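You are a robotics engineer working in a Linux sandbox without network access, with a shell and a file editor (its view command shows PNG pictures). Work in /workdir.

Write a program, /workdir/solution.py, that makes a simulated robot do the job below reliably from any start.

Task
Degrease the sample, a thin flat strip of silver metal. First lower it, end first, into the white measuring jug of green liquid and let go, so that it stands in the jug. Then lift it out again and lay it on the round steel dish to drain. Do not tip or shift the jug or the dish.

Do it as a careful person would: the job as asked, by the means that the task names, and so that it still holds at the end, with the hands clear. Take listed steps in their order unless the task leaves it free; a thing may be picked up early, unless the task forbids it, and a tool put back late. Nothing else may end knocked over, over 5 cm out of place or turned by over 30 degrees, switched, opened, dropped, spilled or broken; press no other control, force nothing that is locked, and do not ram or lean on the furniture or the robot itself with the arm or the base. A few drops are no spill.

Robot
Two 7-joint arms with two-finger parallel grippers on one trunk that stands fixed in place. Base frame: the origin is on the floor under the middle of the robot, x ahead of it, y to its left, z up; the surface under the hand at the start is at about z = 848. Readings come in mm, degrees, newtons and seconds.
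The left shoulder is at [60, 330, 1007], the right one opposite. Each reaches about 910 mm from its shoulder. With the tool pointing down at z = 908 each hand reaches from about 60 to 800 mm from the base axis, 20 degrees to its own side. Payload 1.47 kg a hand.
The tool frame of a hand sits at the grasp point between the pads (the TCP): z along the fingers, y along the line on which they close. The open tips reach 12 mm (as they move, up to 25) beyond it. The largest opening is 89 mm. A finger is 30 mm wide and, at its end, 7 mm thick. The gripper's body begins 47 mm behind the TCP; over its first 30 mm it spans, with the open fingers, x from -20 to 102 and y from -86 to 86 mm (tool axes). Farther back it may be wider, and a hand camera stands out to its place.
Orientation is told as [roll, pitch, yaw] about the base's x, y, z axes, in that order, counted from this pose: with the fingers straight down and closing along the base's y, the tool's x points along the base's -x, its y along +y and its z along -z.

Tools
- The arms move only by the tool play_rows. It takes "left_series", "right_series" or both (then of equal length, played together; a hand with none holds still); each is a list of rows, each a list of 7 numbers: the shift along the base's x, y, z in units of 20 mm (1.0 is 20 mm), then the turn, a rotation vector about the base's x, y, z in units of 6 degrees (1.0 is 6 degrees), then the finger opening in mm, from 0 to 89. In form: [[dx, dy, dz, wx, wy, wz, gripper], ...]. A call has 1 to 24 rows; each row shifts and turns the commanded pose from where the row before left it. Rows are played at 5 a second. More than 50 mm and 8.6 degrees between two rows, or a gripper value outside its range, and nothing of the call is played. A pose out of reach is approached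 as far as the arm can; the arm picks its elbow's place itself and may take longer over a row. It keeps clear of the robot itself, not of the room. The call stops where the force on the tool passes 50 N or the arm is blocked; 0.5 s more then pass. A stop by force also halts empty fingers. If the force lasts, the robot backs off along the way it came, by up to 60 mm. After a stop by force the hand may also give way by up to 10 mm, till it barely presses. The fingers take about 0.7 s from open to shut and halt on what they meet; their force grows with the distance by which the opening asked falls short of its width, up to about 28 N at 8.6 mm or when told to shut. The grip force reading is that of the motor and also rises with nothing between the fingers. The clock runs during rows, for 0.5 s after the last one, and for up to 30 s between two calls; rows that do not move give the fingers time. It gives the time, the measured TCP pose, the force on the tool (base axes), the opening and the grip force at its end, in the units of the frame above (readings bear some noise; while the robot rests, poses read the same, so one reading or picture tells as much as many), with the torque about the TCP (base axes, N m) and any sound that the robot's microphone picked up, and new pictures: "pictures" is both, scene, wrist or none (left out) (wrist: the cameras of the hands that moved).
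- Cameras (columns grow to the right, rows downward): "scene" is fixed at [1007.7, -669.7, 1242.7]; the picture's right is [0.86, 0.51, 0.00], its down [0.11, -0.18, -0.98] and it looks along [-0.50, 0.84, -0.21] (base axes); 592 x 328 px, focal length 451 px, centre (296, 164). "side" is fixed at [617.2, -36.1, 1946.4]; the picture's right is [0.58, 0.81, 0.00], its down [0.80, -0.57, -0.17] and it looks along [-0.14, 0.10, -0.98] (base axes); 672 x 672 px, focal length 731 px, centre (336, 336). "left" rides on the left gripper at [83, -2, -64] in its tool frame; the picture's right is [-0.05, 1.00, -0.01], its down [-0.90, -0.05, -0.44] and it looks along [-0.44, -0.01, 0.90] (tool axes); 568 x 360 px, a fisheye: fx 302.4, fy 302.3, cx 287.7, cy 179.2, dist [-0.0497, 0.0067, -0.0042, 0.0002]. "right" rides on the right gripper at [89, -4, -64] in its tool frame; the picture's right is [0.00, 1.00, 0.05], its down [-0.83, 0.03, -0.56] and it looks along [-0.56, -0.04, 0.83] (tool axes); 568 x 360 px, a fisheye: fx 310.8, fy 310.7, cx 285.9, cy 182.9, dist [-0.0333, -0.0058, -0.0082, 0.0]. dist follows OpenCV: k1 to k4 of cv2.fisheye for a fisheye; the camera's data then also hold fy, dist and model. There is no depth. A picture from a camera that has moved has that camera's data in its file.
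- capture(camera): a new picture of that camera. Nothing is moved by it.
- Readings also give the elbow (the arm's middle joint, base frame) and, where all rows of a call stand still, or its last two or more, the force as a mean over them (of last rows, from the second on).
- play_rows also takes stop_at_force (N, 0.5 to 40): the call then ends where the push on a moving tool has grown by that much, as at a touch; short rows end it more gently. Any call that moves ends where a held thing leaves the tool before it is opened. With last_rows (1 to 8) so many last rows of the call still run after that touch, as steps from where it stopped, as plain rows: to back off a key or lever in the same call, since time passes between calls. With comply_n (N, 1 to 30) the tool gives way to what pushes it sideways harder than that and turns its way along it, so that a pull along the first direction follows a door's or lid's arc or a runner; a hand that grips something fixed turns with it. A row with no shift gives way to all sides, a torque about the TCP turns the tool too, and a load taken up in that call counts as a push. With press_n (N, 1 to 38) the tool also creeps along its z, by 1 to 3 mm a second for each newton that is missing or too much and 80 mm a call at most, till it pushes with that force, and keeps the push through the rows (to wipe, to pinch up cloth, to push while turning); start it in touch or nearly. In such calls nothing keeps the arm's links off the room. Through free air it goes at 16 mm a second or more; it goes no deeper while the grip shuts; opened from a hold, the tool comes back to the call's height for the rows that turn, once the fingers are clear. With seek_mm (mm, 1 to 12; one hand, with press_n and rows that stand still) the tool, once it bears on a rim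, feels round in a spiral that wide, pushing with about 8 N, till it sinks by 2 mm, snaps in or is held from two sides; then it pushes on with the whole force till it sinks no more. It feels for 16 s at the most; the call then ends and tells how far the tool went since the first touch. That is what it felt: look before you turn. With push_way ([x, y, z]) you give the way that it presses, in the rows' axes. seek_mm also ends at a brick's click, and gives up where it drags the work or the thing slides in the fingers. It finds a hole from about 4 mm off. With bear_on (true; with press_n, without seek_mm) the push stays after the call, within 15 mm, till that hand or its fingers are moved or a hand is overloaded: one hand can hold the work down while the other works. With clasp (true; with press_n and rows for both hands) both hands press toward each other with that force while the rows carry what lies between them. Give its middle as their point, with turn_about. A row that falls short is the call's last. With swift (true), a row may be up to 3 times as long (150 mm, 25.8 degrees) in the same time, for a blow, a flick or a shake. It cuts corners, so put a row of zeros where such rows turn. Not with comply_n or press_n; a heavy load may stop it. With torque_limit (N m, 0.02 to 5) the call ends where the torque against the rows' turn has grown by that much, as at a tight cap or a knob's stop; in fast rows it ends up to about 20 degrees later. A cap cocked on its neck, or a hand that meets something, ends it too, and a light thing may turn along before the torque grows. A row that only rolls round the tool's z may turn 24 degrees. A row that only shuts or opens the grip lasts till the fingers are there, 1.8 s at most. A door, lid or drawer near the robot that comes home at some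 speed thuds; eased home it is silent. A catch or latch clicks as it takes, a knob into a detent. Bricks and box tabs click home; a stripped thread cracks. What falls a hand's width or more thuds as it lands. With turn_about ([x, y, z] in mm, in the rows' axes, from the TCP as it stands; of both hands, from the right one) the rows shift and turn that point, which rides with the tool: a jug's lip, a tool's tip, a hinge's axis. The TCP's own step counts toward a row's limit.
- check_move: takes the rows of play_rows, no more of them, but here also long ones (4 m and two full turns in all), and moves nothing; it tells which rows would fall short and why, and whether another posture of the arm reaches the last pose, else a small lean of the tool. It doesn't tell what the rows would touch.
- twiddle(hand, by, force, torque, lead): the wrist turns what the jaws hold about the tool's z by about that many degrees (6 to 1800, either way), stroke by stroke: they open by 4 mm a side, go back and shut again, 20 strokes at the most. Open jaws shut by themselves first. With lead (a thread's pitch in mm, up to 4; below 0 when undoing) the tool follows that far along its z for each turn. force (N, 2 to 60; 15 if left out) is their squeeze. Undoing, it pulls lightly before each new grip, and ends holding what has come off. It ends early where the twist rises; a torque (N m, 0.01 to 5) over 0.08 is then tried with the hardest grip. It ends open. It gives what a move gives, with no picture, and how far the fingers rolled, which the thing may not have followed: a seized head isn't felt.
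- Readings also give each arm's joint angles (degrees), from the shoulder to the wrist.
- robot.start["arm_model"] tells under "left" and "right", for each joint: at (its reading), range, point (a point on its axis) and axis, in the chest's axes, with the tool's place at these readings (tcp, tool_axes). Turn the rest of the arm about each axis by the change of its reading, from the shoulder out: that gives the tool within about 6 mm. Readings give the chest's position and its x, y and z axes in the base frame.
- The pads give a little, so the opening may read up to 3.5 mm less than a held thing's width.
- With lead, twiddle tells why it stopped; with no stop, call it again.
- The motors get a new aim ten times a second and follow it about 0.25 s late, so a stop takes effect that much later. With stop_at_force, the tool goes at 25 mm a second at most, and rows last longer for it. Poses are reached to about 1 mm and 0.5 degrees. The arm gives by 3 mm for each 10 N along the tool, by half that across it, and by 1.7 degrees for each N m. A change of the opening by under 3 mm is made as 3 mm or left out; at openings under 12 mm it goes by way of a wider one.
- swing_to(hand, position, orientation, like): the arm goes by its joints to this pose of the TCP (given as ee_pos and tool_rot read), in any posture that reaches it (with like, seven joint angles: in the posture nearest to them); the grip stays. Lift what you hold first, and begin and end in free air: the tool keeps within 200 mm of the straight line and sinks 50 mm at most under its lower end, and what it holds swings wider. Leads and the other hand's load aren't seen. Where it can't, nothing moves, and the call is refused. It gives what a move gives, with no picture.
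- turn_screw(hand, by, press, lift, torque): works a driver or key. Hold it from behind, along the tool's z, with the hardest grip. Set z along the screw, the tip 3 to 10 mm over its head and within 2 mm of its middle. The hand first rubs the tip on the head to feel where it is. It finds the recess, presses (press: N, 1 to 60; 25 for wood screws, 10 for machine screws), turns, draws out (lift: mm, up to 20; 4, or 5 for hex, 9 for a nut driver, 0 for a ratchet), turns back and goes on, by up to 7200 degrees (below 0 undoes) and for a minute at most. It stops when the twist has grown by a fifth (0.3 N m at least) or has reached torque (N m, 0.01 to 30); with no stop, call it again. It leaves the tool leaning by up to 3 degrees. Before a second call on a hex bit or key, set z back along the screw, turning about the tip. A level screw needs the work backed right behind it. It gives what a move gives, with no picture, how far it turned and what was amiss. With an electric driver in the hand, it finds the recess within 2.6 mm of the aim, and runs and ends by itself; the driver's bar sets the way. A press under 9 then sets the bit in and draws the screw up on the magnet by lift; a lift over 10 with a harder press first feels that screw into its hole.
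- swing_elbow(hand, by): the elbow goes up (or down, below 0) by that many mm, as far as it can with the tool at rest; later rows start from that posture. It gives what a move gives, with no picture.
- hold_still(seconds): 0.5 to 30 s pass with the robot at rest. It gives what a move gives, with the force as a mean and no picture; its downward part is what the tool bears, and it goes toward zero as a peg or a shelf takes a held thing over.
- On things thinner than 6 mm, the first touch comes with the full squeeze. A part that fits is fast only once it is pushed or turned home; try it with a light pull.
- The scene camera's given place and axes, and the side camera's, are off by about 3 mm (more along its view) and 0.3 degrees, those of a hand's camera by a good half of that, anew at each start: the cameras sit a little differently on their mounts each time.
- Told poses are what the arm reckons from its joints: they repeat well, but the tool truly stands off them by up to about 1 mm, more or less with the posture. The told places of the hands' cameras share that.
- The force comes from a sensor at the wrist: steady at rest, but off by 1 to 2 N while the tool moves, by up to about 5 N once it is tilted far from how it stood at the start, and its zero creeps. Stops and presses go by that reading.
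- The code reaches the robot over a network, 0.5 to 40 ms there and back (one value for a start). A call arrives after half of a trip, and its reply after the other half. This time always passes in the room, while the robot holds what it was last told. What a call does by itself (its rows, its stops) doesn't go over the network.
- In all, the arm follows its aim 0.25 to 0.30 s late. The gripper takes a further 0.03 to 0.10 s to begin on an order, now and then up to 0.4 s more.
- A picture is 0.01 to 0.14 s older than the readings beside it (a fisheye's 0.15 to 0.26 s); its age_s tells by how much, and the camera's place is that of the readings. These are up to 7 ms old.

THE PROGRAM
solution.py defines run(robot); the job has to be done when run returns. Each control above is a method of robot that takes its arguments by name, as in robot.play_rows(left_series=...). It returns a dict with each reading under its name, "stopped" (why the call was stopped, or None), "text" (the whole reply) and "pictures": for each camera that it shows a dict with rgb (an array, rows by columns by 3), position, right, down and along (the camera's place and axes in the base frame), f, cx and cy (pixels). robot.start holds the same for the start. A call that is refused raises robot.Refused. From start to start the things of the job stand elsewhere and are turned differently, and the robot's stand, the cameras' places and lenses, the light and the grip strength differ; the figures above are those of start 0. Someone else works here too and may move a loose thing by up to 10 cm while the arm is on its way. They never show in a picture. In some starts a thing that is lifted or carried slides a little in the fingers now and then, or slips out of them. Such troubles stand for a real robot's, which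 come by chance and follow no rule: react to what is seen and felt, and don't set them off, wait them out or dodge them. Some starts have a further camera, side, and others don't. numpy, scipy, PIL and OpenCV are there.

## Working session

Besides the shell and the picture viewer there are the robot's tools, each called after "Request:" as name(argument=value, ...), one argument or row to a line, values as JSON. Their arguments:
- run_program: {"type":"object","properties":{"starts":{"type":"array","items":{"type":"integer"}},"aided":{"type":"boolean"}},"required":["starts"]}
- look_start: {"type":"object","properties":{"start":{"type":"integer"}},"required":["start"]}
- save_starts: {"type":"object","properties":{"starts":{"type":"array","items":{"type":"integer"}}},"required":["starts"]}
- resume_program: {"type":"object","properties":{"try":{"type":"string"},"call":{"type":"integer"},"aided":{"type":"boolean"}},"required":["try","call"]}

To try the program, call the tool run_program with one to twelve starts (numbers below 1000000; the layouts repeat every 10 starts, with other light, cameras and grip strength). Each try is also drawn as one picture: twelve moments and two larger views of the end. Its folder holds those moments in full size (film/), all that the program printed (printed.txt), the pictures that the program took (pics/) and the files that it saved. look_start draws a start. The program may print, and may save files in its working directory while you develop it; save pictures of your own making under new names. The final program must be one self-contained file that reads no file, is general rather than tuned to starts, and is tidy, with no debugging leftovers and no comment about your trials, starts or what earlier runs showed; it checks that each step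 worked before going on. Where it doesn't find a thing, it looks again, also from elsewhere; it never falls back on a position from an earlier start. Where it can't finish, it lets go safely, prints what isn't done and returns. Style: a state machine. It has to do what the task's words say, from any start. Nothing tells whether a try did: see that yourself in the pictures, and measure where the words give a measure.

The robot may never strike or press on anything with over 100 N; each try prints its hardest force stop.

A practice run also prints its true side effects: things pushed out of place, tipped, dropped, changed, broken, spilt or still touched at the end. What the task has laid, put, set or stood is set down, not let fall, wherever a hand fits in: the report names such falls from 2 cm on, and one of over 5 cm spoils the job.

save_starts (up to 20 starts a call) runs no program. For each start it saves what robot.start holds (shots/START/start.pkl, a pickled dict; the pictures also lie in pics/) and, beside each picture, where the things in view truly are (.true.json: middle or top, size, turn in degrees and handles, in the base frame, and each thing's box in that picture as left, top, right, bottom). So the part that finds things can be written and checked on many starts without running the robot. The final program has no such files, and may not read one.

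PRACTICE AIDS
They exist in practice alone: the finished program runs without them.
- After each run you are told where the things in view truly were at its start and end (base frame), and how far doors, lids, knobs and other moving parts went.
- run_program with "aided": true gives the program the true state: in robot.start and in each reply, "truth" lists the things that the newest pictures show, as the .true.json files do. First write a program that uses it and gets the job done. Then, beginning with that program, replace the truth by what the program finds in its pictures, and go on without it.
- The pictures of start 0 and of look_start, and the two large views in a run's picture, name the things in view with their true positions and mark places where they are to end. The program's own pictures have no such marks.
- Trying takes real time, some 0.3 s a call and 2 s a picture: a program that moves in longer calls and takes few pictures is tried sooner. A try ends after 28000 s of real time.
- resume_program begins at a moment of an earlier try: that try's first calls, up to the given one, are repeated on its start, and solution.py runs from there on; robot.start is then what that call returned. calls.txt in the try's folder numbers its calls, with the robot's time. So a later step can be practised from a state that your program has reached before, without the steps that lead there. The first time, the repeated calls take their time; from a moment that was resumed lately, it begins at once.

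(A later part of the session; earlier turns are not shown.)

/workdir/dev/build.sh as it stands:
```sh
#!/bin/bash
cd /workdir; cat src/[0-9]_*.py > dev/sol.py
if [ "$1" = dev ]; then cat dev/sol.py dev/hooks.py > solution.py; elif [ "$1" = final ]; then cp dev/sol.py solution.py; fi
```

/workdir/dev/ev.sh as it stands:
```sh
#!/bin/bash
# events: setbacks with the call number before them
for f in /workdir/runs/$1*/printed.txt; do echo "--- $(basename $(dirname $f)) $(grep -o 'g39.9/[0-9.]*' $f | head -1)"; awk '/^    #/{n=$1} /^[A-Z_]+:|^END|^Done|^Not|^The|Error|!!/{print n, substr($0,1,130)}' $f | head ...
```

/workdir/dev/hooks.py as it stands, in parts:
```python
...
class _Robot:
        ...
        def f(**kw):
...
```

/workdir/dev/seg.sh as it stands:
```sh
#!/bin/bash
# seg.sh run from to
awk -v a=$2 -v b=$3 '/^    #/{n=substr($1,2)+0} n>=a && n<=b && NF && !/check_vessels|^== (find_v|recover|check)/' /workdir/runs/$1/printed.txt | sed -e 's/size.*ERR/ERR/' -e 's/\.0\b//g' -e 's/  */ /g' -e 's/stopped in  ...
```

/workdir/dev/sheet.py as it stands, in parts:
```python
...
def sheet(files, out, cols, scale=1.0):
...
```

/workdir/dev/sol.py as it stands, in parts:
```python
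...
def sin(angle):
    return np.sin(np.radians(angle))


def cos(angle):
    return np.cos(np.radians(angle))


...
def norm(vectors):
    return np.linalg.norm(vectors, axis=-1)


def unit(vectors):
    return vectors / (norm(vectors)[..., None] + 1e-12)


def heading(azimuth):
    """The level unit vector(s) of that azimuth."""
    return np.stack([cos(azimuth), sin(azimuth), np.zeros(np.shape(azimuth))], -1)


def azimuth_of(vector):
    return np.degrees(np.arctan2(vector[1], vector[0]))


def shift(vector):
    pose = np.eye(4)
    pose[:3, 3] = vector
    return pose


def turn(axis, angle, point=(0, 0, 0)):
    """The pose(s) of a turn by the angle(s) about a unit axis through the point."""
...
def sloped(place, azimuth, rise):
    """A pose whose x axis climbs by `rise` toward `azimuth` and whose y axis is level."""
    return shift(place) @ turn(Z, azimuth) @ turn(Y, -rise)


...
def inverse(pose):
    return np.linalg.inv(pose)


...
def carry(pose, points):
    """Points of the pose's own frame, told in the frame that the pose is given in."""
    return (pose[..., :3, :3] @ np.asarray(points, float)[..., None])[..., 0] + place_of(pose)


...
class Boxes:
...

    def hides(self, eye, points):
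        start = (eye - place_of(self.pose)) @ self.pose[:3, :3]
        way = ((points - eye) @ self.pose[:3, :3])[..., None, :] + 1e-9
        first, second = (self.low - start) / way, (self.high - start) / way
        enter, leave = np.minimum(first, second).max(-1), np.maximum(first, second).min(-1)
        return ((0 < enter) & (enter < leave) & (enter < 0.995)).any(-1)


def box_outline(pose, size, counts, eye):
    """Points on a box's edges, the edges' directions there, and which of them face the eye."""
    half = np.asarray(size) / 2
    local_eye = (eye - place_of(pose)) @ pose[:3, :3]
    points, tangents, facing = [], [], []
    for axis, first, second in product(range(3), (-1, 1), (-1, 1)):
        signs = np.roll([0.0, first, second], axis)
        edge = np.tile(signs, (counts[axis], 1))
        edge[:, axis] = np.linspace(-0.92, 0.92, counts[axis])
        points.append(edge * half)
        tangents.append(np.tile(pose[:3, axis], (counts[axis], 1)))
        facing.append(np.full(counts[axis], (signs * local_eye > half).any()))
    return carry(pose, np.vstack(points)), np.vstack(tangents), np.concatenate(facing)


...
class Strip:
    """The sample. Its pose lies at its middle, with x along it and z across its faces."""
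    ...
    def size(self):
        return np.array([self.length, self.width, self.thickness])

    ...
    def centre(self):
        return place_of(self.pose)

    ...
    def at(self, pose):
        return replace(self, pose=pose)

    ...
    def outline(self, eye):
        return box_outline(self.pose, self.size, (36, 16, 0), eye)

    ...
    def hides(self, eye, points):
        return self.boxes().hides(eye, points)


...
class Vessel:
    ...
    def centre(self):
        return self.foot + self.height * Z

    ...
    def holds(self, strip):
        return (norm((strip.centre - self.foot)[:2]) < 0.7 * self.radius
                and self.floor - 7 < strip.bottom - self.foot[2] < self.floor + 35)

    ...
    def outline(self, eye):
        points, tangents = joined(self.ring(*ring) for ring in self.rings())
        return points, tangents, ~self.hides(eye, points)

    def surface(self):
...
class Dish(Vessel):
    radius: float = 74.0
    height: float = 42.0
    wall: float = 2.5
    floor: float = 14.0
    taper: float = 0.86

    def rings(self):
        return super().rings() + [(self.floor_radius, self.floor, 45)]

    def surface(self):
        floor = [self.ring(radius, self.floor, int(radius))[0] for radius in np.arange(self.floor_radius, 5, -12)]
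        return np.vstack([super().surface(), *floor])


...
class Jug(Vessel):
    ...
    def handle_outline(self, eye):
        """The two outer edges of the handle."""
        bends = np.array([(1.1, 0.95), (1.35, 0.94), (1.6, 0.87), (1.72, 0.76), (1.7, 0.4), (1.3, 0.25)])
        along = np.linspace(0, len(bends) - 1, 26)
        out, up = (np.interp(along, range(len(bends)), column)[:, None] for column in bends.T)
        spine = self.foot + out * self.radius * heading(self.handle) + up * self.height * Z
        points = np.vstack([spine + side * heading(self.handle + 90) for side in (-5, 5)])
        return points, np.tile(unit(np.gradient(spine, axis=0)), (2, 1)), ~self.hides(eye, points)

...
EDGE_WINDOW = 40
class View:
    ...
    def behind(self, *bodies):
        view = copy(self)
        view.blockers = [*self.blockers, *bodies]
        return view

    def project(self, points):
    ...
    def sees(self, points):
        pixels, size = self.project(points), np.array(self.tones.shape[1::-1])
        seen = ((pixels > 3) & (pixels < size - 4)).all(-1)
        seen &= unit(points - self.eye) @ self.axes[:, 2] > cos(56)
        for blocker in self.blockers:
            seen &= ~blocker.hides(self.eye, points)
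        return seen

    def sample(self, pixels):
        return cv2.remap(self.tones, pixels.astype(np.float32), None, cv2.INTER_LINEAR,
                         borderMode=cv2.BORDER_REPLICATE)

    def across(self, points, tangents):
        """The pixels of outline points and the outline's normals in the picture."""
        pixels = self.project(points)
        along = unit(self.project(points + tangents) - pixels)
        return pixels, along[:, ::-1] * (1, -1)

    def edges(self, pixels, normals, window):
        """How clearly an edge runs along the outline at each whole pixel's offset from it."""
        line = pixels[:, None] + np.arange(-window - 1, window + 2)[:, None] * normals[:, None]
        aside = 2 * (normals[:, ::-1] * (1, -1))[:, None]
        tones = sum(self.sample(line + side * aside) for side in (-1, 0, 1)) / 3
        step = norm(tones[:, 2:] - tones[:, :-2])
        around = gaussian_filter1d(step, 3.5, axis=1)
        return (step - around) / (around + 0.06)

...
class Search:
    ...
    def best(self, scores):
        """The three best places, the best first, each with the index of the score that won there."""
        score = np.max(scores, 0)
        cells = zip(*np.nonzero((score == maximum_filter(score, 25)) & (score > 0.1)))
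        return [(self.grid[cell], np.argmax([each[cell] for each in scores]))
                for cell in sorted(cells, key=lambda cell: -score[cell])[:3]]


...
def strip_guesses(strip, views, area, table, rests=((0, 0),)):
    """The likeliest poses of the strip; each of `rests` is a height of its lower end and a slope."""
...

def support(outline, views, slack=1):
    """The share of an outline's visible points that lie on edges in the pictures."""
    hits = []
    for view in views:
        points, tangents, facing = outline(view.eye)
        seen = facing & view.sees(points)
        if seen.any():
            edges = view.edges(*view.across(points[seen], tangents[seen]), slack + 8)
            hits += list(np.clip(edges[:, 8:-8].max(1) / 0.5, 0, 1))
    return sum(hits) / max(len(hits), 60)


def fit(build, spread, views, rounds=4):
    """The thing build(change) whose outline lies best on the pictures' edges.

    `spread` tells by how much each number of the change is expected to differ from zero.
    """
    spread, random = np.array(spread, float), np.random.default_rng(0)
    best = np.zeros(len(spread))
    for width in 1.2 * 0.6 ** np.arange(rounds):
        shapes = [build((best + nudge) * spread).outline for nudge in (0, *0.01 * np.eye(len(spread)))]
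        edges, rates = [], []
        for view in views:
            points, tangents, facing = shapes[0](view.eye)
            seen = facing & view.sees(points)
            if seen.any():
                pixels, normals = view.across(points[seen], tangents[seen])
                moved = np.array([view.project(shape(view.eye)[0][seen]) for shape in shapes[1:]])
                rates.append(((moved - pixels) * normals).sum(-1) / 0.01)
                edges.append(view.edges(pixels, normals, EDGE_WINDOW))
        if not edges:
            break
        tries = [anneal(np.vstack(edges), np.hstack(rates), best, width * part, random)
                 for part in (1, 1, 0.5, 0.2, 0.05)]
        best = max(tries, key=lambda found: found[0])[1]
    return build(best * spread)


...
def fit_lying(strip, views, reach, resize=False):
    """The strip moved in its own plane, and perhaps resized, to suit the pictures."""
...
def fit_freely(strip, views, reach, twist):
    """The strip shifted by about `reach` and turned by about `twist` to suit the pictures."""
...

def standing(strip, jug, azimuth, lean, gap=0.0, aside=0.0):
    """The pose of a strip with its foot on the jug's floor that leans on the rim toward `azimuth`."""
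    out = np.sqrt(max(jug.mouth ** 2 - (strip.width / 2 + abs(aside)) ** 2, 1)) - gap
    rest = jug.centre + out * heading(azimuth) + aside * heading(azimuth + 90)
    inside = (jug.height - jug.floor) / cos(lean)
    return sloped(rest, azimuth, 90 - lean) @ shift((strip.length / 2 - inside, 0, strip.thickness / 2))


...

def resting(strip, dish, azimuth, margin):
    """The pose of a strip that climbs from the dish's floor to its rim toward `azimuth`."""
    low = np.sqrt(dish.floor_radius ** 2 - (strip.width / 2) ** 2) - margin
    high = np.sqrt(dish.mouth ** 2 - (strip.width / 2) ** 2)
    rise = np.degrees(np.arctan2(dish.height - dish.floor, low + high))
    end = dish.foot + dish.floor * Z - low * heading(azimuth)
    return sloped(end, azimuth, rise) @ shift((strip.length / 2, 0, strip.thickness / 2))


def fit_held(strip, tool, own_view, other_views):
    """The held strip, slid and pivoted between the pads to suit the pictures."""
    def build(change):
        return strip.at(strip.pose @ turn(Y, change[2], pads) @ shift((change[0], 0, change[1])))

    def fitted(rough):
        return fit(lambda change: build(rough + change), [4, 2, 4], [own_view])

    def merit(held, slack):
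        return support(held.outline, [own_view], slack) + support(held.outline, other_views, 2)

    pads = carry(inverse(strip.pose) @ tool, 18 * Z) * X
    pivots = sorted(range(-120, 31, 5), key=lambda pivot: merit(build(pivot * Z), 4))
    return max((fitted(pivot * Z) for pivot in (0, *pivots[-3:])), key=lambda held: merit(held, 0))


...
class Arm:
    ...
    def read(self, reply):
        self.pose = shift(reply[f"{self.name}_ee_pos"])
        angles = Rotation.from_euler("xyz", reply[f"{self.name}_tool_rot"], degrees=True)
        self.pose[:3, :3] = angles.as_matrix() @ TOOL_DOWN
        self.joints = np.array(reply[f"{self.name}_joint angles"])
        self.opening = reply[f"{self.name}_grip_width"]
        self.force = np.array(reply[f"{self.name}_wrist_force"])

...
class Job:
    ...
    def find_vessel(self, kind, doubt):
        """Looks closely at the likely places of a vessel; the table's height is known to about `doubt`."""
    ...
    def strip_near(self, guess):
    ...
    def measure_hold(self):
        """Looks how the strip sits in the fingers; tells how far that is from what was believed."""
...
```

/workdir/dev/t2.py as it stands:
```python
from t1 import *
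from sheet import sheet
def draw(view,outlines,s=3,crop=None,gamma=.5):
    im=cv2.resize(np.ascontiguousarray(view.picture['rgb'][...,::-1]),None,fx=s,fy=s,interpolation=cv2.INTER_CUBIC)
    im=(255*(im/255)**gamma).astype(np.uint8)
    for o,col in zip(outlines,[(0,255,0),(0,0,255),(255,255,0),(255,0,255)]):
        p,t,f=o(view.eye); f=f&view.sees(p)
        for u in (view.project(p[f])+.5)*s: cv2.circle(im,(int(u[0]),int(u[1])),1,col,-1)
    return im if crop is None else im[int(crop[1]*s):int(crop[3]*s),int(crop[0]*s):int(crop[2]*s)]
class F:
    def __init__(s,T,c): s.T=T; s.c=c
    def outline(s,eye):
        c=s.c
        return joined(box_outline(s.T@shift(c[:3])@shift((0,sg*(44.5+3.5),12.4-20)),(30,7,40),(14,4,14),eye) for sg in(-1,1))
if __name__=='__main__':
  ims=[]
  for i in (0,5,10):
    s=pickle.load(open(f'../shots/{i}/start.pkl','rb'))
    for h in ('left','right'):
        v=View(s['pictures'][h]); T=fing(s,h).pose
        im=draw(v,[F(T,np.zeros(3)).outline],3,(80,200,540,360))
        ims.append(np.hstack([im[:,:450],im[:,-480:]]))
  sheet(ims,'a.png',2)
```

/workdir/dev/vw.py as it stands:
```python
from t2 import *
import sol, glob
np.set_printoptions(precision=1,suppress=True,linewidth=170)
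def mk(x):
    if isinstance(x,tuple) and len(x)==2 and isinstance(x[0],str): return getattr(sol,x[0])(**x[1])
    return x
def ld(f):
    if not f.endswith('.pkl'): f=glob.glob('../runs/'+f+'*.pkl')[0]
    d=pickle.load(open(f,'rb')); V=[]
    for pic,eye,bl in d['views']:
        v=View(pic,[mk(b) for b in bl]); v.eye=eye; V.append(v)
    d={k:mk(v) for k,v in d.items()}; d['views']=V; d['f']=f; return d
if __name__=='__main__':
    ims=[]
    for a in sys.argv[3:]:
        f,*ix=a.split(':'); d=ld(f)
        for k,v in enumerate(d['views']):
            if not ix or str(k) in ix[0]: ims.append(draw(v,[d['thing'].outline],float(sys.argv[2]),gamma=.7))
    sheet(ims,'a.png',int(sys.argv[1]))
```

View /workdir/dev/a.png

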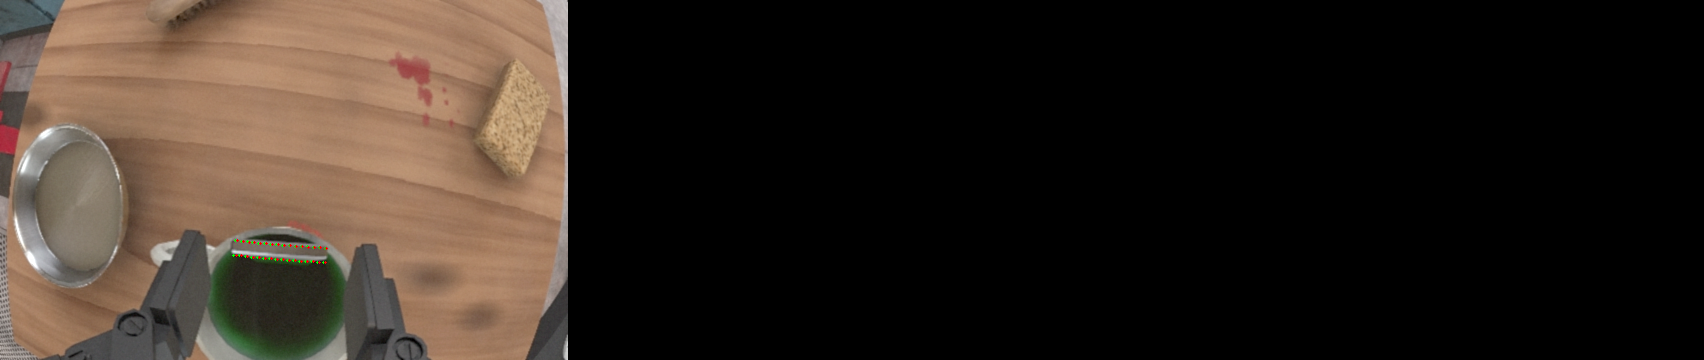

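```bash
cd /workdir/dev && cat > h1.py <<'EOF'
from vw import *
import multiprocessing as mp
def true_strip(d):
    T=d['truth']['bar']; s=d['thing']; best=None
    for a in np.arange(-100,100,.5):
        p=s.pose@turn(Y,a); p[:3,3]=T['c']; c=Strip(p)
        t=np.degrees(np.arccos(np.clip(p[2,2],-1,1)))
        e=min(abs(t-T['tilt']),abs(180-t-T['tilt']))+.1*abs(a)
        if best is None or e<best[0]: best=(e,c)
    return best[1]
def herr(s,t):
    r=inverse(t.pose)@s.pose; return np.array([r[0,3],r[2,3],np.degrees(np.arctan2(r[0,2],r[0,0]))])
def work(f):
    d=ld(f); t=true_strip(d); V=d['views']; bel=d['load'].at(d['tool']@d['load'].pose); oth=[v.behind(d['jug'],d['dish']) for v in V[1:]]
    g=fit_held(replace(bel,width=40.,length=140.),d['tool'],V[0],oth)
    p,_,fa=t.outline(V[0].eye); n=(fa&V[0].sees(p)).sum()
    z=(inverse(t.pose)@d['tool']); sl=np.degrees(np.arctan2(-z[0,2],-z[2,2]))
    return f"{f[17:24]} s{sl:.0f} r{0 if z[1,1]>0 else 180} t{t.tilt:.0f} n{n} {bel.size[:2]} bel{herr(bel,t).round()} old{herr(d['thing'],t).round()} new{herr(g,t).round()} {support(g.outline,V[:1]):.2f} {support(t.outline,V[:1]):.2f}".replace('. ',' ').replace('.]',']').replace('  ',' ').replace('[ ','[')
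if __name__=='__main__':
    F=sorted(glob.glob('../runs/009*/v*measure_hold.pkl')); F=[f for f in F if not('136/' in f and f[22:24]>'30') and f[24]=='_']
    with mp.Pool(2) as p: print('\n'.join(p.map(work,F[::2])))
EOF
OMP_NUM_THREADS=1 python h1.py
```

```text
130/v06 s0 r180 t0 n88 [139.5 39.8] bel[0 -0 0] old[-1 -3 -2] new[-1 -3 -1] 0.86 0.84
130/v63 s49 r180 t80 n114 [139.5 39.8] bel[-0 -1 -1] old[2 5 5] new[2 5 5] 0.87 0.65
130/v71 s53 r180 t27 n114 [139.5 39.8] bel[3 1 0] old[3 1 0] new[4 1 0] 0.82 0.76
131/v06 s0 r180 t0 n59 [139.2 39.5] bel[-0 0 0] old[-2 -1 0] new[-3 -5 -3] 0.89 0.66
131/v27 s-0 r180 t80 n58 [139.2 39.5] bel[-2 -1 0] old[-2 1 3] new[-3 1 3] 0.92 0.85
131/v36 s75 r0 t33 n109 [139.2 39.5] bel[2 9 16] old[-2 -2 0] new[-2 -2 0] 0.93 0.53
131/v44 s77 r0 t21 n112 [139.2 39.5] bel[-1 2 2] old[-0 -0 -0] new[-2 -1 -1] 0.84 0.72
132/v09 s0 r180 t80 n114 [139.1 41.2] bel[-3 -2 0] old[-5 -5 1] new[-2 -3 0] 0.94 0.91
132/v18 s2 r180 t17 n113 [139.1 41.2] bel[-4 -3 3] old[-4 -2 2] new[-4 -3 1] 0.86 0.83
133/v14 s5 r180 t84 n88 [140.4 38.8] bel[-3 4 4] old[-1 0 -0] new[-4 -2 1] 0.87 0.82
133/v23 s112 r180 t86 n115 [140.4 38.8] bel[37 55 71] old[-0 1 1] new[-1 4 -0] 0.89 0.76
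133/v31 s112 r180 t81 n116 [140.4 38.8] bel[1 1 1] old[1 1 1] new[-0 3 -1] 0.94 0.75
133/v49 s-1 r180 t82 n70 [140.4 38.8] bel[-2 1 2] old[-2 0 -0] new[-4 -2 -0] 0.93 0.77
134/v13 s-0 r180 t78 n66 [139.3 40.4] bel[-1 -3 -2] old[-3 -1 4] new[-4 -1 3] 0.94 0.93
134/v21 s0 r180 t84 n74 [139.3 40.4] bel[-4 -1 4] old[-5 -1 4] new[-5 -0 5] 0.96 0.87
134/v33 s29 r0 t76 n76 [139.3 40.4] bel[3 -10 -4] old[2 -8 -3] new[1 -8 -4] 0.83 0.84
134/v42 s31 r0 t76 n77 [139.3 40.4] bel[-0 -6 -4] old[1 -7 -1] new[1 -6 1] 0.93 0.78
134/v51 s31 r0 t77 n84 [139.3 40.4] bel[0 -5 -2] old[1 -6 -1] new[1 -6 -0] 0.97 0.71
134/v63 s34 r0 t79 n83 [139.3 40.4] bel[1 -5 -1] old[2 -5 2] new[2 -4 2] 0.96 0.83
134/v72 s29 r0 t77 n76 [139.3 40.4] bel[0 -4 -3] old[1 -5 -2] new[0 -4 -2] 0.95 0.74
135/v15 s0 r180 t0 n103 [138.5 38.4] bel[1 2 2] old[1 2 2] new[-2 -2 1] 0.85 0.85
135/v25 s0 r180 t0 n103 [138.5 38.4] bel[1 2 2] old[1 2 2] new[-2 -2 1] 0.85 0.85
135/v35 s0 r180 t0 n103 [138.5 38.4] bel[1 2 2] old[1 2 2] new[-2 -2 1] 0.85 0.85
135/v45 s0 r180 t0 n103 [138.5 38.4] bel[1 2 3] old[1 2 2] new[-2 -2 1] 0.85 0.85
135/v55 s0 r180 t0 n103 [138.5 38.4] bel[1 2 3] old[1 2 2] new[-1 -2 1] 0.85 0.94
135/v65 s0 r180 t0 n103 [138.5 38.4] bel[2 0 1] old[3 0 0] new[-1 -2 1] 0.85 0.94
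135/v75 s0 r180 t0 n104 [138.5 38.4] bel[2 2 2] old[2 2 2] new[-1 -2 1] 0.85 0.94
136/v14 s5 r180 t84 n113 [140.1 40 ] bel[-1 4 4] old[-4 -2 1] new[-4 -2 2] 0.98 0.92
136/v22 s4 r180 t81 n120 [140.1 40 ] bel[-3 -1 1] old[-4 -2 1] new[-4 -2 1] 0.97 0.95
137/v06 s-0 r180 t0 n64 [137.7 39.6] bel[1 -1 -0] old[-2 -2 0] new[-4 -3 0] 1.00 0.85
137/v15 s62 r0 t78 n113 [137.7 39.6] bel[-2 2 2] old[1 -1 1] new[-0 -3 0] 0.97 0.93
138/v06 s-0 r180 t0 n66 [138.6 39.6] bel[0 0 -0] old[-1 -5 -3] new[-3 -6 -3] 0.92 0.74
138/v19 s0 r180 t0 n67 [138.6 39.6] bel[-0 1 0] old[-3 -6 -3] new[-4 -6 -3] 0.91 0.61
138/v28 s4 r180 t79 n96 [138.6 39.6] bel[1 2 4] old[-3 -2 2] new[-3 -2 2] 0.92 0.85
138/v36 s16 r180 t29 n115 [138.6 39.6] bel[-5 -1 0] old[-5 -1 1] new[-5 -1 0] 0.95 0.75
139/v06 s0 r180 t0 n93 [139.4 39.8] bel[-1 -1 0] old[-1 -0 1] new[-2 -1 1] 0.84 0.81
139/v15 s61 r0 t77 n113 [139.4 39.8] bel[-2 1 1] old[0 -3 1] new[-0 -4 1] 0.95 0.84
139/v23 s70 r0 t90 n120 [139.4 39.8] bel[-1 -4 1] old[-1 -4 2] new[-2 -4 1] 0.93 0.85
139/v31 s76 r0 t88 n114 [139.4 39.8] bel[-2 -3 1] old[-2 -3 1] new[-2 -3 1] 0.78 0.77
139/v39 s81 r0 t86 n116 [139.4 39.8] bel[-2 -3 1] old[-2 -3 1] new[-2 -3 1] 0.94 0.92
139/v48 s56 r0 t81 n113 [139.4 39.8] bel[10 -3 -4] old[-1 -3 2] new[-2 -3 2] 0.94 0.87
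139/v57 s3 r180 t77 n113 [139.4 39.8] bel[-4 2 3] old[-3 -2 1] new[-4 -2 1] 0.91 0.84
139/v67 s2 r180 t74 n120 [139.4 39.8] bel[-5 -3 0] old[-5 -3 -0] new[-5 -3 0] 0.91 0.75
139/v77 s2 r180 t74 n120 [139.4 39.8] bel[-5 -3 -0] old[-5 -3 0] new[-5 -3 0] 0.92 0.75
139/v87 s2 r180 t74 n113 [139.4 39.8] bel[-5 -3 -0] old[-5 -3 -0] new[-5 -3 0] 0.91 0.73
139/v97 s2 r180 t74 n120 [139.4 39.8] bel[-5 -3 -0] old[-5 -3 -0] new[-5 -3 -0] 0.91 0.75
```

```bash
cd /workdir/dev && cat > h2.py <<'EOF'
from h1 import *
def fh(strip,tool,views,spread,w):
    pads=carry(inverse(strip.pose)@tool,18*Z)*X
    def build(c):
        s=strip.at(strip.pose@turn(Y,c[2],pads)@shift((c[0],c[3] if len(c)>3 else 0,c[1]))); s.width=w+(c[4] if len(c)>4 else 0); return s
    return fit(build,spread,views)
VAR=dict(base=([4,2,4],40,0),w394=([4,2,4],39.3,0),y=([4,2,4,.7],39.3,0),nuis=([3,1.5,3,.7,.8],39.7,0),nuis2=([2,1,2,.7,1.],39.7,0),all=([3,1.5,3,.7,.8],39.7,1))
def work(f):
    d=ld(f); t=true_strip(d); V=d['views']; oth=[v.behind(d['jug'],d['dish']) for v in V[1:]]
    pads=carry(inverse(t.pose)@d['tool'],18*Z)*X; out=[]
    for st in (t,t.at(t.pose@turn(Y,6,pads)@shift((5,0,0)))):
        st=replace(st,length=139.5); o=[]
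        for sp,w,a in VAR.values():
            g=fh(st,d['tool'],V[:1]+(oth if a else []),sp,w); r=inverse(t.pose)@g.pose; e=carry(r,pads)-pads
            o.append([e[0],e[2],herr(g,t)[2]])
        out.append(o)
    return out
if __name__=='__main__':
    F=sorted(glob.glob('../runs/009*/v*measure_hold.pkl')); F=[f for f in F if not(f[17:20] in('135','136','139') and f[22:24]>'30') and f[24]=='_']
    with mp.Pool(2) as p: R=np.array(p.map(work,F))
    print(len(F))
    for i,k in enumerate(VAR):
        print(k,*[f"| mean {R[:,j,i].mean(0)} rms {np.sqrt((R[:,j,i]**2).mean(0))} max {abs(R[:,j,i]).max(0)}" for j in(0,1)])
EOF
OMP_NUM_THREADS=1 python h2.py
```

```text
67
base | mean [-1.7 -1.4 -0. ] rms [2.8 2.6 1.7] max [6.5 5.  5.4] | mean [-0.9 -1.8  0.9] rms [2.4 2.8 2.9] max [5.5 5.1 9.9]
w394 | mean [-1.  -1.1  0.3] rms [2.1 2.1 1.8] max [6.2 5.2 6.4] | mean [-0.6 -1.5  1.5] rms [2.5 2.4 3.3] max [ 5.9  6.1 11.4]
y | mean [-1.  -1.   0.3] rms [2.  1.8 1.6] max [4.8 3.9 6.1] | mean [-0.7 -1.6  1.2] rms [2.3 2.3 2.8] max [5.1 4.8 9.8]
nuis | mean [-0.8 -0.7  0.3] rms [1.6 1.2 1.6] max [4.6 2.5 6.5] | mean [ 0.2 -0.8  1.5] rms [1.9 1.2 2.9] max [6.2 3.5 9.7]
nuis2 | mean [-0.4 -0.3  0.3] rms [1.1 0.5 1.4] max [3.3 1.2 4. ] | mean [ 2.4 -0.5  2.4] rms [3.5 0.8 3.3] max [8.7 3.5 9.9]
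all | mean [-0.3 -0.2 -0.5] rms [1.7 1.2 1.2] max [4.7 3.7 4. ] | mean [ 1.5 -0.6  0.4] rms [2.8 1.3 1.4] max [7.7 4.3 5.1]
```

```bash
cd /workdir && bash dev/ev.sh 009_start13[389] 9 | cut -c1-260; grep -h "refused" runs/009*/printed.txt | cut -c1-420 | sort | uniq -c
```

```text
--- 009_start133 
#39 TAKE: the strip has slipped out of the fingers
#115 LAY: the strip has slid in the fingers
#165 TAKE: the strip has slipped out of the fingers
#180    !! moved jug [798.0, -232.0, 909.0] -> [802.0, -232.0, 909.0]
#182 TAKE: the strip is no longer where it was
#233 TAKE: no hand can take the strip where it is
#241    !! moved jug [803.0, -232.0, 909.0] -> [818.0, -217.0, 909.0]
#244 TAKE: no hand can take the strip where it is
#244 RECOVER: the jug is no longer where it was
--- 009_start138 
#43 DIP: there is no free way for the arm
#61 DIP: the strip has slipped out of the fingers
#142 LAY: the strip has slid in the fingers
#179 Done: the strip has stood in the jug and now lies on the dish.
#179 END 179 calls 223.7 s cpu 40
--- 009_start139 
#98 DIP: the strip has slid in the fingers
#120 DIP: the strip has slid in the fingers
#142 DIP: the strip has slid in the fingers
#208    !! moved jug [613.0, 33.0, 901.0] -> [615.0, 33.0, 901.0]
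#238 LAY: swing_to was refused: it found no way there; nothing moved
#238 LAY: a pose is out of reach
#238 LAY: a pose is out of reach
#238 LAY: a pose is out of reach
#238 LAY: a pose is out of reach
      1 LAY: swing_to was refused: it found no way there; nothing moved
```

```bash
cd /workdir && bash dev/seg.sh 009_start139 228 238 | head -24; echo; bash dev/seg.sh 009_start138 34 46; echo; bash dev/seg.sh 009_start139 84 99
```

```text
 #229 318s play_ l [622.9 42.6 978.5] F[-0.3 0.8 -0.1] g53.6/0.2 bar [626, 41, 919] y-176 t103 
 #230 320s play_ l [622.9 42.4 978.7] F[0. 0.7 0.4] g40/27.9 bar [626, 42, 919] y-175 t103 rel [-56.5 0.1 19.5] 
 #231 321s play_ l [622.2 42. 990.4] F[-0.1 0.9 -2.4] g40/27.8 bar [626, 41, 931] y-175 t103 rel [-56. 0.7 20.1] 
 #232 324s play_ l [623.9 42. 1111.7] F[-0.1 0.8 -2.2] g40/27.9 bar [627, 42, 1052] y-175 t103 rel [-56.5 -0.4 19.5] 
 SEE measure_hold v57 sup 0.77 [0.93, 0.6, 0.79, 0.83] strip [628.9 41.8 1047.5] az 4.1 tilt 75.4 ERR [0.9 -0.2 -3.5] (yaw -175 tilt 103)
== lay #237 t=325 cpu=77
 PLAN lay left cost 2.3 slant 1 roll 180 g [60.5 0. 20.8] az 120 rise -11.9 tool [713.5 298.8 888.6]
 #238 329s swing l [654.1 116.5 1091.1] F[-0.3 1. -2.3] g40/28.2 dq 5 bar [651, 85, 1040] y-125 t106 rel [-56.6 0.1 20.1] 
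LAY: swing_to was refused: it found no way there; nothing moved
 SEE measure_hold v62 sup 0.76 [0.91, 0.59, 0.74, 0.82] strip [651.7 81.8 1036.1] az 54.4 tilt 74 ERR [0.7 -3.2 -4.9] (yaw -124 tilt 106)
== lay #248 t=331 cpu=78
 PLAN lay left cost 2.1 slant 2 roll 180 g [62.1 0. 20.5] az -135 rise 15 tool [686.6 214.1 916.1]
LAY: a pose is out of reach
 SEE measure_hold v67 sup 0.77 [0.91, 0.59, 0.78, 0.82] strip [651.9 82. 1036.3] az 54.5 tilt 74.1 ERR [0.9 -3. -4.7] (yaw -124 tilt 106)
== lay #258 t=335 cpu=80
 PLAN lay left cost 2.1 slant 2 roll 180 g [61.8 0. 20.4] az -135 rise 15 tool [686.8 214.2 916. ]
LAY: a pose is out of reach
 SEE measure_hold v72 sup 0.77 [0.92, 0.59, 0.78, 0.81] strip [651.9 82. 1036.3] az 54.5 tilt 74.1 ERR [0.9 -3. -4.7] (yaw -124 tilt 106)
== lay #268 t=338 cpu=81
 PLAN lay left cost 2.1 slant 2 roll 180 g [61.8 0. 20.4] az -135 rise 15 tool [686.8 214.2 916. ]
LAY: a pose is out of reach
 SEE measure_hold v77 sup 0.76 [0.92, 0.59, 0.77, 0.82] strip [651.9 82. 1036.3] az 54.5 tilt 74.1 ERR [0.9 -3. -4.7] (yaw -124 tilt 106)
== lay #278 t=342 cpu=82
 PLAN lay left cost 2.1 slant 2 roll 180 g [61.8 0. 20.4] az -135 rise 15 tool [686.8 214.2 916. ]

 #36 57s play_ l [681.3 116.6 892. ] F[0. 0.2 0.1] g53.9/0.1 bar [732, 144, 861] y-151 t0 
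 SEE approach v05 sup 0.69 [0.69] strip [731.8 142.7 861.2] az -151.4 tilt 0 ERR [-0.2 -1.3 0.2] (yaw -151 tilt 0)
 #39 61s play_ l [682. 116. 881.1] F[-0.4 0.7 1. ] g53.9/0.1 bar [732, 144, 861] y-151 t0 STOP
 #40 62s play_ l [681.2 115.5 883.5] F[0. 0.3 -0.1] g53.9/0 bar [732, 144, 861] y-151 t0 
 #41 63s play_ l [681.4 115.8 883.8] F[0.5 0.4 -0.2] g40/27.7 bar [732, 144, 862] y-151 t0 rel [-58. 0.2 21.6] 
 #42 64s play_ l [681.1 116.2 895.6] F[0. 0.2 -2.6] g40/28.4 bar [732, 145, 873] y-151 t0 rel [-58.7 0.6 22.1] 
 #43 66s play_ l [680.8 114.6 945.5] F[0.1 0.3 -3. ] g40/28.1 bar [732, 143, 923] y-151 t0 rel [-58.5 0.1 22.5] 
 SEE measure_hold v06 sup 0.65 [0.93, 0.71, 0.8, 0.19] strip [733.6 143.9 918.5] az -151.2 tilt 2.9 ERR [1.6 -0.1 -5.5] (yaw -151 tilt 0)
== dip #48 t=67 cpu=16
 PLAN dip left cost 7 slant 3 roll 180 g [61.4 -0. 24.3] az 0 rise 80 tool [815.6 -97.2 995.9]
DIP: there is no free way for the arm

 #84 133s play_ l [620.7 55.5 982.8] F[0.1 0. 0.1] g40/28 bar [621, 55, 919] y-147 t77 rel [17.5 0.2 61.4] 
 #85 134s play_ l [620.5 56.3 994.6] F[-0.2 0.1 -2.4] g40/27.9 bar [621, 55, 931] y-147 t77 rel [17.6 -0.6 61.1] 
 #86 137s play_ l [620.9 54.4 1114.9] F[-0.1 0.1 -2.6] g40/28.1 bar [621, 54, 1051] y-147 t77 rel [17.6 0.2 61.4] 
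 SEE measure_hold v15 sup 0.85 [0.95, 0.77, 0.92, 0.1] strip [623.6 55.3 1050.7] az 31.8 tilt 75.6 ERR [2.6 1.3 -0.3] (yaw -147 tilt 77)
== dip #91 t=138 cpu=33
 PLAN dip left cost 3.5 slant 60 roll 0 g [61.8 0. 18.8] az -75 rise 80 tool [601.5 21.3 982.3]
 #92 143s swing l [612.6 59.5 1113.6] F[-0.4 0.1 -2.4] g40/28.3 dq 1 bar [619, 47, 1052] y-90 t70 rel [17.7 -0.5 60.6] 
 #93 144s swing l [603.7 58.7 1110.7] F[0.1 0.1 -3. ] g40/28.1 dq 5 bar [619, 41, 1051] y-61 t59 rel [18. -0.7 61.5] 
 #94 145s swing l [593.8 51.7 1109.8] F[-0.3 0.3 -2.8] g40/27.8 dq 0 bar [617, 36, 1053] y-37 t52 rel [17.9 -0.4 60.8] 
 #95 147s swing l [588.4 41.2 1110. ] F[-0.2 0. -2.9] g40/27.5 dq 1 bar [612, 32, 1051] y-16 t57 rel [15.2 -0.7 62.4] 
 #96 148s swing l [588.4 30.7 1110.7] F[-0.3 0.4 -3.2] g40/27.5 dq 1 bar [608, 26, 1050] y4 t67 rel [14.8 -0.2 62.2] 
 #97 150s swing l [593.8 23.4 1113.6] F[-0.1 0.3 -2.5] g40/27.2 dq 0 bar [605, 17, 1047] y16 t82 rel [12.7 -0.4 66.6] 
 #98 151s swing l [601.1 21.8 1114.6] F[-0.4 0.1 -2.7] g40/27.8 dq 0 bar [605, 11, 1048] y160 t90 rel [12.5 1. 66.4] 
 SEE measure_hold v18 sup 0.71 [0.94, 0.56, 0.67, 0] strip [605.1 7.2 1046.6] az -81.1 tilt 89.1 ERR [1.1 -3.8 -1.4] (yaw 140 tilt 90)
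DIP: the strip has slid in the fingers
 SEE measure_hold v23 sup 0.72 [0.94, 0.58, 0.67, 0] strip [605.1 7.2 1046.6] az -79.1 tilt 88.7 ERR [1.1 -3.8 -1.4] (yaw 140 tilt 90)
== dip #113 t=156 cpu=37
 PLAN dip left cost 3.9 slant 68 roll 0 g [67.4 -0. 16.8] az 15 rise 80 tool [618.4 46.3 987.5]
```

```bash
cd /workdir && cp -r src /tmp/src_ctx2 && python - <<'EOF'
import re
def sub(f,a,b):
    s=open(f).read(); assert s.count(a)==1,(f,a,s.count(a)); open(f,'w').write(s.replace(a,b))
def between(f,a,b,new):
    s=open(f).read(); i=s.index(a); j=s.index(b,i) if b else len(s); open(f,'w').write(s[:i]+new+s[j:])
G,V,A,P,R,J=[f'src/{n}.py' for n in '1_geometry 2_vision 3_arm 4_plan 5_rig 6_job'.split()]
sub(G,'radius: float = 74.0','radius: float = 75.0')
sub(G,'(36, 16, 0)','(36, 16, 2)')
sub(G,"edge[:, axis] = np.linspace(-0.92, 0.92, counts[axis])","edge[:, axis] = np.linspace(-1, 1, counts[axis] + 2)[1:-1]")
sub(V,'''        line = pixels[:, None] + np.arange(-window - 1, window + 2)[:, None] * normals[:, None]
        aside = 2 * (normals[:, ::-1] * (1, -1))[:, None]
        tones = sum(self.sample(line + side * aside) for side in (-1, 0, 1)) / 3
''','''        tones = self.profiles(pixels, normals, window + 1)
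''')
sub(V,'''    def edges(self,''','''    def profiles(self, pixels, normals, window):
        line = pixels[:, None] + np.arange(-window, window + 1)[:, None] * normals[:, None]
        aside = 2 * (normals[:, ::-1] * (1, -1))[:, None]
        return sum(self.sample(line + side * aside) for side in (-1, 0, 1)) / 3

    def contrast(self, pixels, normals):
        """How much the outline's two sides differ, in colour more than in brightness."""
        tones = self.profiles(pixels, normals, 5)
        return norm((tones[:, :4].mean(1) - tones[:, -4:].mean(1)) * (0.25, 1, 1))

    def edges(self,''')
between(V,'def support(','def fit(','''def support(outline, views, slack=1, coloured=False):
    """The share of an outline's visible points that lie on edges, or on edges between two colours."""
    hits = []
    for view in views:
        points, tangents, facing = outline(view.eye)
        seen = facing & view.sees(points)
        if seen.any():
            line = view.across(points[seen], tangents[seen])
            hit = np.clip(view.edges(*line, slack + 8)[:, 8:-8].max(1) / 0.5, 0, 1)
            hits += list(hit * np.interp(view.contrast(*line), (0.05, 0.15), (0, 1)) if coloured else hit)
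    return sum(hits) / max(len(hits), 30)


''')
between(V,'def standing(','def resting(','''def standing(strip, jug, azimuth, lean, skew=0.0, gap=0.0):
    """The pose of a strip with its foot on the jug's floor that leans on the rim toward `azimuth`."""
    out = np.sqrt(jug.mouth ** 2 - (strip.width / 2 / cos(skew)) ** 2) - gap
    inside = ((jug.height - jug.floor) / cos(lean) - strip.width / 2 * abs(sin(skew))) / cos(skew)
    return (sloped(jug.centre + out * heading(azimuth), azimuth, 90 - lean) @ turn(Z, skew)
            @ shift((strip.length / 2 - inside, 0, strip.thickness / 2)))


def fit_standing(strip, jug, views, rough):
    def build(change):
        pose = standing(strip, jug, *(rough + change[:3]), change[3])
        return strip.at(pose @ shift((*change[4:6], 0)) @ turn(X, change[6]))

    return fit(build, [5, 3, 1 + abs(rough[2]) / 4, 1.2, 1.2, 1.5, 1.5], views)


''')
between(V,'def fit_held(',None,'''def fit_held(strip, tool, views):
    """The held strip, slid and pivoted between the pads to suit the pictures."""
    def moved(slide, pivot, across=0):
        return strip.at(strip.pose @ turn(Y, pivot, pads) @ shift((slide, 0, across)))

    def fitted(slide, pivot):
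        def build(change):
            return replace(moved(slide + change[0], pivot + change[1], change[2]), width=strip.width + change[3])

        return fit(build, [3.5, 3, 1.5, 0.8], views)

    pads = carry(inverse(strip.pose) @ tool, 18 * Z) * X
    roughs = sorted(product((-12, 0, 12), range(-120, 31, 5)),
                    key=lambda rough: support(moved(*rough).outline, views, 3))
    tries = [(fitted(0, 0), 0.03)] + [(fitted(*rough), 0) for rough in roughs[-3:]]
    return strip.at(max(tries, key=lambda tried: support(tried[0].outline, views) + tried[1])[0].pose)


def strip_candidates(guess, jug, dish, views):
    """Groups of fitted poses of the strip near the guess, the likelier ways to rest first."""
    def best_of(options, pose_of):
        return max(options, key=lambda option: support(guess.at(pose_of(*option)).outline, views, 3))

    def in_jug(*skews):
        if all(view.sees(jug.centre + 20 * Z) for view in views):
            for skew in skews:
                ways = product(range(0, 360, 5), range(8, 34, 6), [skew])
                yield fit_standing(guess, jug, views, best_of(ways, partial(standing, guess, jug)))

    if jug.holds(guess):
        yield list(in_jug(0))
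    if dish.holds(guess):
        azimuth = azimuth_of(guess.pose[:3, 0] * guess.pose[2, 0])
        way = best_of(product(azimuth + np.arange(-8, 9, 4), range(0, 25, 3)), partial(resting, guess, dish))
        yield [fit_freely(guess.at(resting(guess, dish, *way)), views, 2, 1.5)]
    area, table = guess.centre[:2, None] + (-170, 170), jug.foot[2]
    yield [*in_jug(0), *(fit_lying(flat, views, 3) for flat in strip_guesses(guess, views, area, table))]
    rests = [*product([0], range(7, 64, 7)), *product([dish.floor], (13, 19)),
             *product((30, dish.height, jug.height), [0])]
    yield [*in_jug(-20, -10, 10, 20),
           *(fit_freely(raised, views, 3, 4) for raised in strip_guesses(guess, views, area, table, rests))]


''')
EOF
bash dev/build.sh; cd dev; cat > m10.py <<'EOF'
from vw import *
import multiprocessing as mp
def work(f):
    d=ld(f); T=d['truth']['bar']; jug=d['thing'] if isinstance(d['thing'],Jug) else d['jug']
    V=[v.behind(jug) for v in d['views']]
    if not V or not all(v.sees(jug.centre+20*Z) for v in V) or norm(d['truth']['jug']['c'][:2]-jug.foot[:2])>3: return None
    g=Strip(np.eye(4)); out=[]
    for skew in (0,10,-20):
        w=max(product(range(0,360,5),range(8,34,6),[skew]),key=lambda o:support(g.at(standing(g,jug,*o)).outline,V,3))
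        s=fit_standing(g,jug,V,w); out.append((support(s.outline,V),support(s.outline,V,1,True),norm(s.centre-T['c'])))
    return f,55<T['tilt']<125,out,norm(V[0].eye-jug.centre)
if __name__=='__main__':
    F=sorted(glob.glob('../runs/009*/v*strip_near.pkl')+glob.glob('../runs/009*/v01*find_vessel.pkl'))
    with mp.Pool(2) as p: R=[r for r in p.map(work,F) if r]
    np.set_printoptions(precision=2)
    for t in (True,False):
        A=np.array([r[2] for r in R if r[1]==t]); print(t,len(A)); print(np.percentile(A[:,0],[0,10,50,90,100],axis=0).T); print(np.percentile(A[:,1:].max(1),[0,10,50,90,100],axis=0).T[:2])
    print([(r[0][17:24],round(r[2][0][0],2),round(r[2][0][1],2),int(r[3])) for r in R if not r[1] and r[2][0][0]>.5])
EOF
time OMP_NUM_THREADS=1 python m10.py
```

```text
True 37
[[0.64 0.7  0.75 0.86 0.9 ]
 [0.54 0.54 0.64 0.78 0.79]
 [0.35 1.04 1.33 3.14 6.75]]
[[0.5  0.55 0.64 0.85 0.9 ]
 [0.44 0.45 0.54 0.75 0.79]]
False 10
[[  0.31   0.31   0.36   0.44   0.7 ]
 [  0.16   0.2    0.27   0.39   0.68]
 [212.23 225.71 235.53 333.92 407.91]]
[[0.4  0.4  0.44 0.46 0.52]
 [0.33 0.34 0.37 0.39 0.41]]
[('134/v01', np.float32(0.7), np.float64(0.68), 206)]
real	1m37.791s
user	3m7.848s
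sys	0m0.574s
```

```bash
cd /workdir/dev; cat > m11.py <<'EOF'
from vw import *
ims=[]
for f in ('009_start134/v01','009_start130/v20','009_start134/v75'):
    d=ld(f); jug=d['thing'] if isinstance(d['thing'],Jug) else d['jug']; V=[v.behind(jug) for v in d['views']]; g=Strip(np.eye(4))
    w=max(product(range(0,360,5),range(8,34,6),[0]),key=lambda o:support(g.at(standing(g,jug,*o)).outline,V,3)); s=fit_standing(g,jug,V,w)
    print(w,support(s.outline,V),[(s.outline(v.eye)[2]&v.sees(s.outline(v.eye)[0])).sum() for v in V],s.centre-d['truth']['bar']['c'],d['truth']['jug']['c']-jug.foot)
    for v in V:
        c=v.project(jug.centre); ims.append(draw(v,[s.outline],2,(c[0]-110,max(c[1]-120,0),c[0]+110,c[1]+90),.7))
sheet([ims[i] for i in(0,2,4,1,3,5)],'a.png',3)
EOF
OMP_NUM_THREADS=1 python m11.py
```

```text
(190, 8, 0) 0.70062375 [np.int64(108), np.int64(99)] [253.6 113.4  72.6] [-0.2 -0.6 53.6]
(315, 8, 0) 0.7007707 [np.int64(92), np.int64(92)] [ 0.3 -1.3  0.1] [ 1.3  0.2 55.1]
(0, 14, 0) 0.5395401 [np.int64(92), np.int64(93)] [3.6 1.5 3.5] [ 7.3  0.2 54.1]
```

View /workdir/dev/a.png

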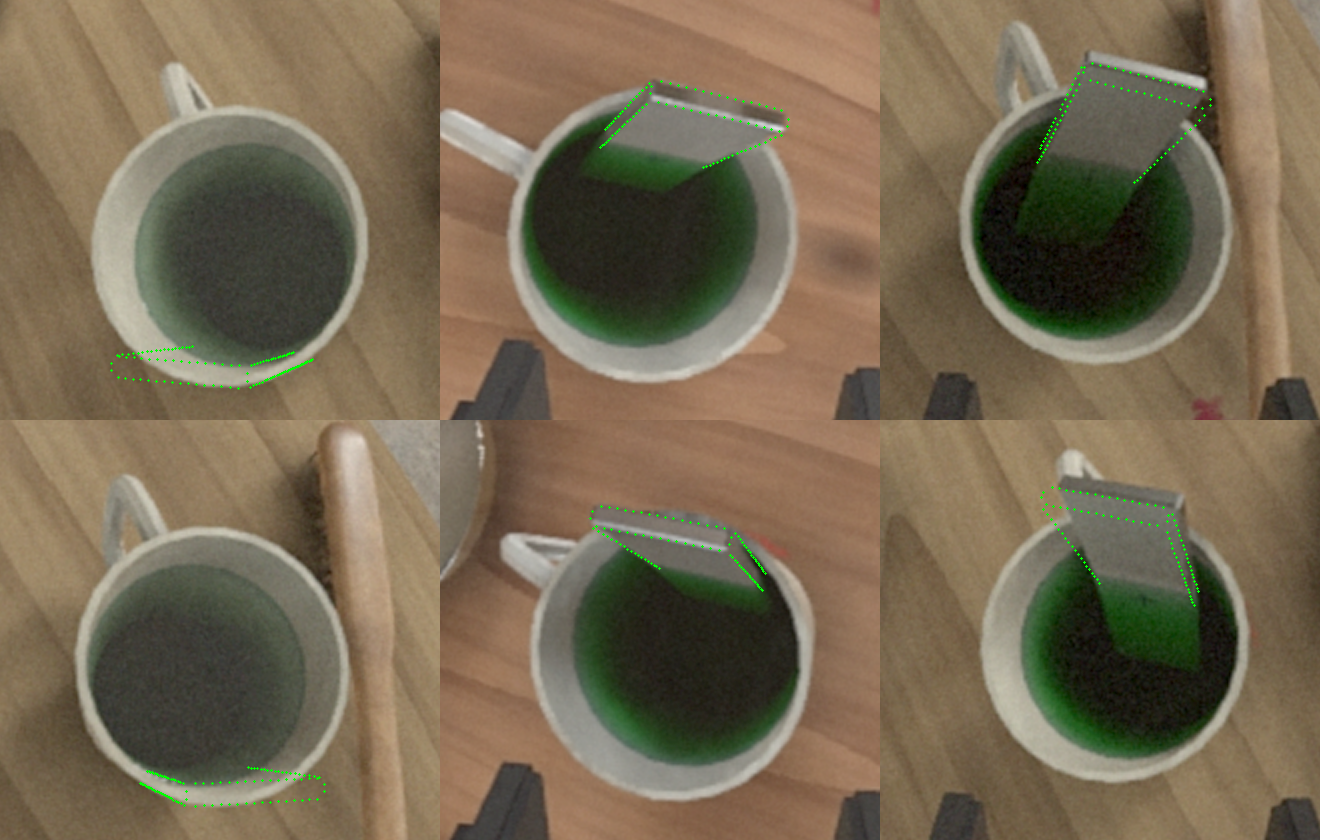

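```bash
cd /workdir && cat > dev/ed.py <<'EOF'
import os
os.chdir('/workdir')
def sub(f,a,b):
    s=open(f).read(); assert s.count(a)==1,(f,a,s.count(a)); open(f,'w').write(s.replace(a,b))
def between(f,a,b,new):
    s=open(f).read(); i=s.index(a); j=s.index(b,i) if b else len(s); open(f,'w').write(s[:i]+new+s[j:])
G,V,A,P,R,J=[f'src/{n}.py' for n in '1_geometry 2_vision 3_arm 4_plan 5_rig 6_job'.split()]
EOF
cd dev; python - <<'EOF'
from ed import *
sub(G,"        return points, tangents, ~self.hides(eye, points)\n","        return points, tangents, ~self.walls_off(eye, points)\n")
sub(G,"(2, 1)), ~self.hides(eye, points)","(2, 1)), ~self.walls_off(eye, points)")
sub(G,'''    def hides(self, eye, points):
        """Whether the line of sight to each point crosses the wall below the rim."""
''','''    def hides(self, eye, points):
        """Whether each point is behind the wall, or in line with the rim, whose edges would pass for its own."""
        crossing = eye + (points - eye) * (self.centre[2] - eye[2]) / np.minimum(points - eye, -1e-3)[..., 2:]
        on_rim = abs(norm(crossing - self.centre) - self.mouth - self.wall / 2) < self.wall
        return on_rim | self.walls_off(eye, points)

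    def walls_off(self, eye, points):
        """Whether the line of sight to each point crosses the wall below the rim."""
''')
between(V,'def support(','def fit(','''def support(outline, views, slack=1, coloured=False):
    """The share of an outline's visible length that lies on edges, or on edges between two colours."""
    found = total = 0
    for view in views:
        points, tangents, facing = outline(view.eye)
        seen = facing & view.sees(points)
        if seen.any():
            pixels, normals, weights = view.across(points[seen], tangents[seen])
            hits = np.clip(view.edges(pixels, normals, slack + 8)[:, 8:-8].max(1) / 0.5, 0, 1)
            if coloured:
                hits *= np.interp(view.contrast(pixels, normals), (0.05, 0.15), (0, 1))
            found, total = found + hits @ weights, total + weights.sum()
    return found / max(total, 30)


''')
between(V,'    def across(','    def profiles(','''    def across(self, points, tangents):
        """The pixels of outline points, the outline's normals there and how little it is foreshortened."""
        pixels = self.project(points)
        along = unit(self.project(points + tangents) - pixels)
        return pixels, along[:, ::-1] * (1, -1), norm(np.cross(unit(points - self.eye), tangents))

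''')
sub(V,"pixels, normals = view.across(points[seen], tangents[seen])","pixels, normals, weights = view.across(points[seen], tangents[seen])")
sub(V,"edges.append(view.edges(pixels, normals, EDGE_WINDOW))","edges.append(weights[:, None] * view.edges(pixels, normals, EDGE_WINDOW))")
EOF
bash build.sh; sed -i 's/v.sees(jug.centre+20\*Z)/v.sees(jug.centre)/' m10.py; time OMP_NUM_THREADS=1 python m10.py
```

```text
True 37
[[ 0.7   0.81  0.84  0.89  0.91]
 [ 0.61  0.65  0.72  0.84  0.85]
 [ 0.48  0.72  1.22  3.97 15.73]]
[[0.5  0.64 0.72 0.8  0.91]
 [0.41 0.51 0.62 0.75 0.85]]
False 11
[[  0.2    0.25   0.28   0.34   0.39]
 [  0.05   0.06   0.12   0.27   0.27]
 [193.59 202.35 238.37 333.53 403.07]]
[[0.24 0.25 0.3  0.37 0.52]
 [0.09 0.14 0.2  0.25 0.43]]
[]
real	1m41.566s
user	3m11.396s
sys	0m0.598s
```

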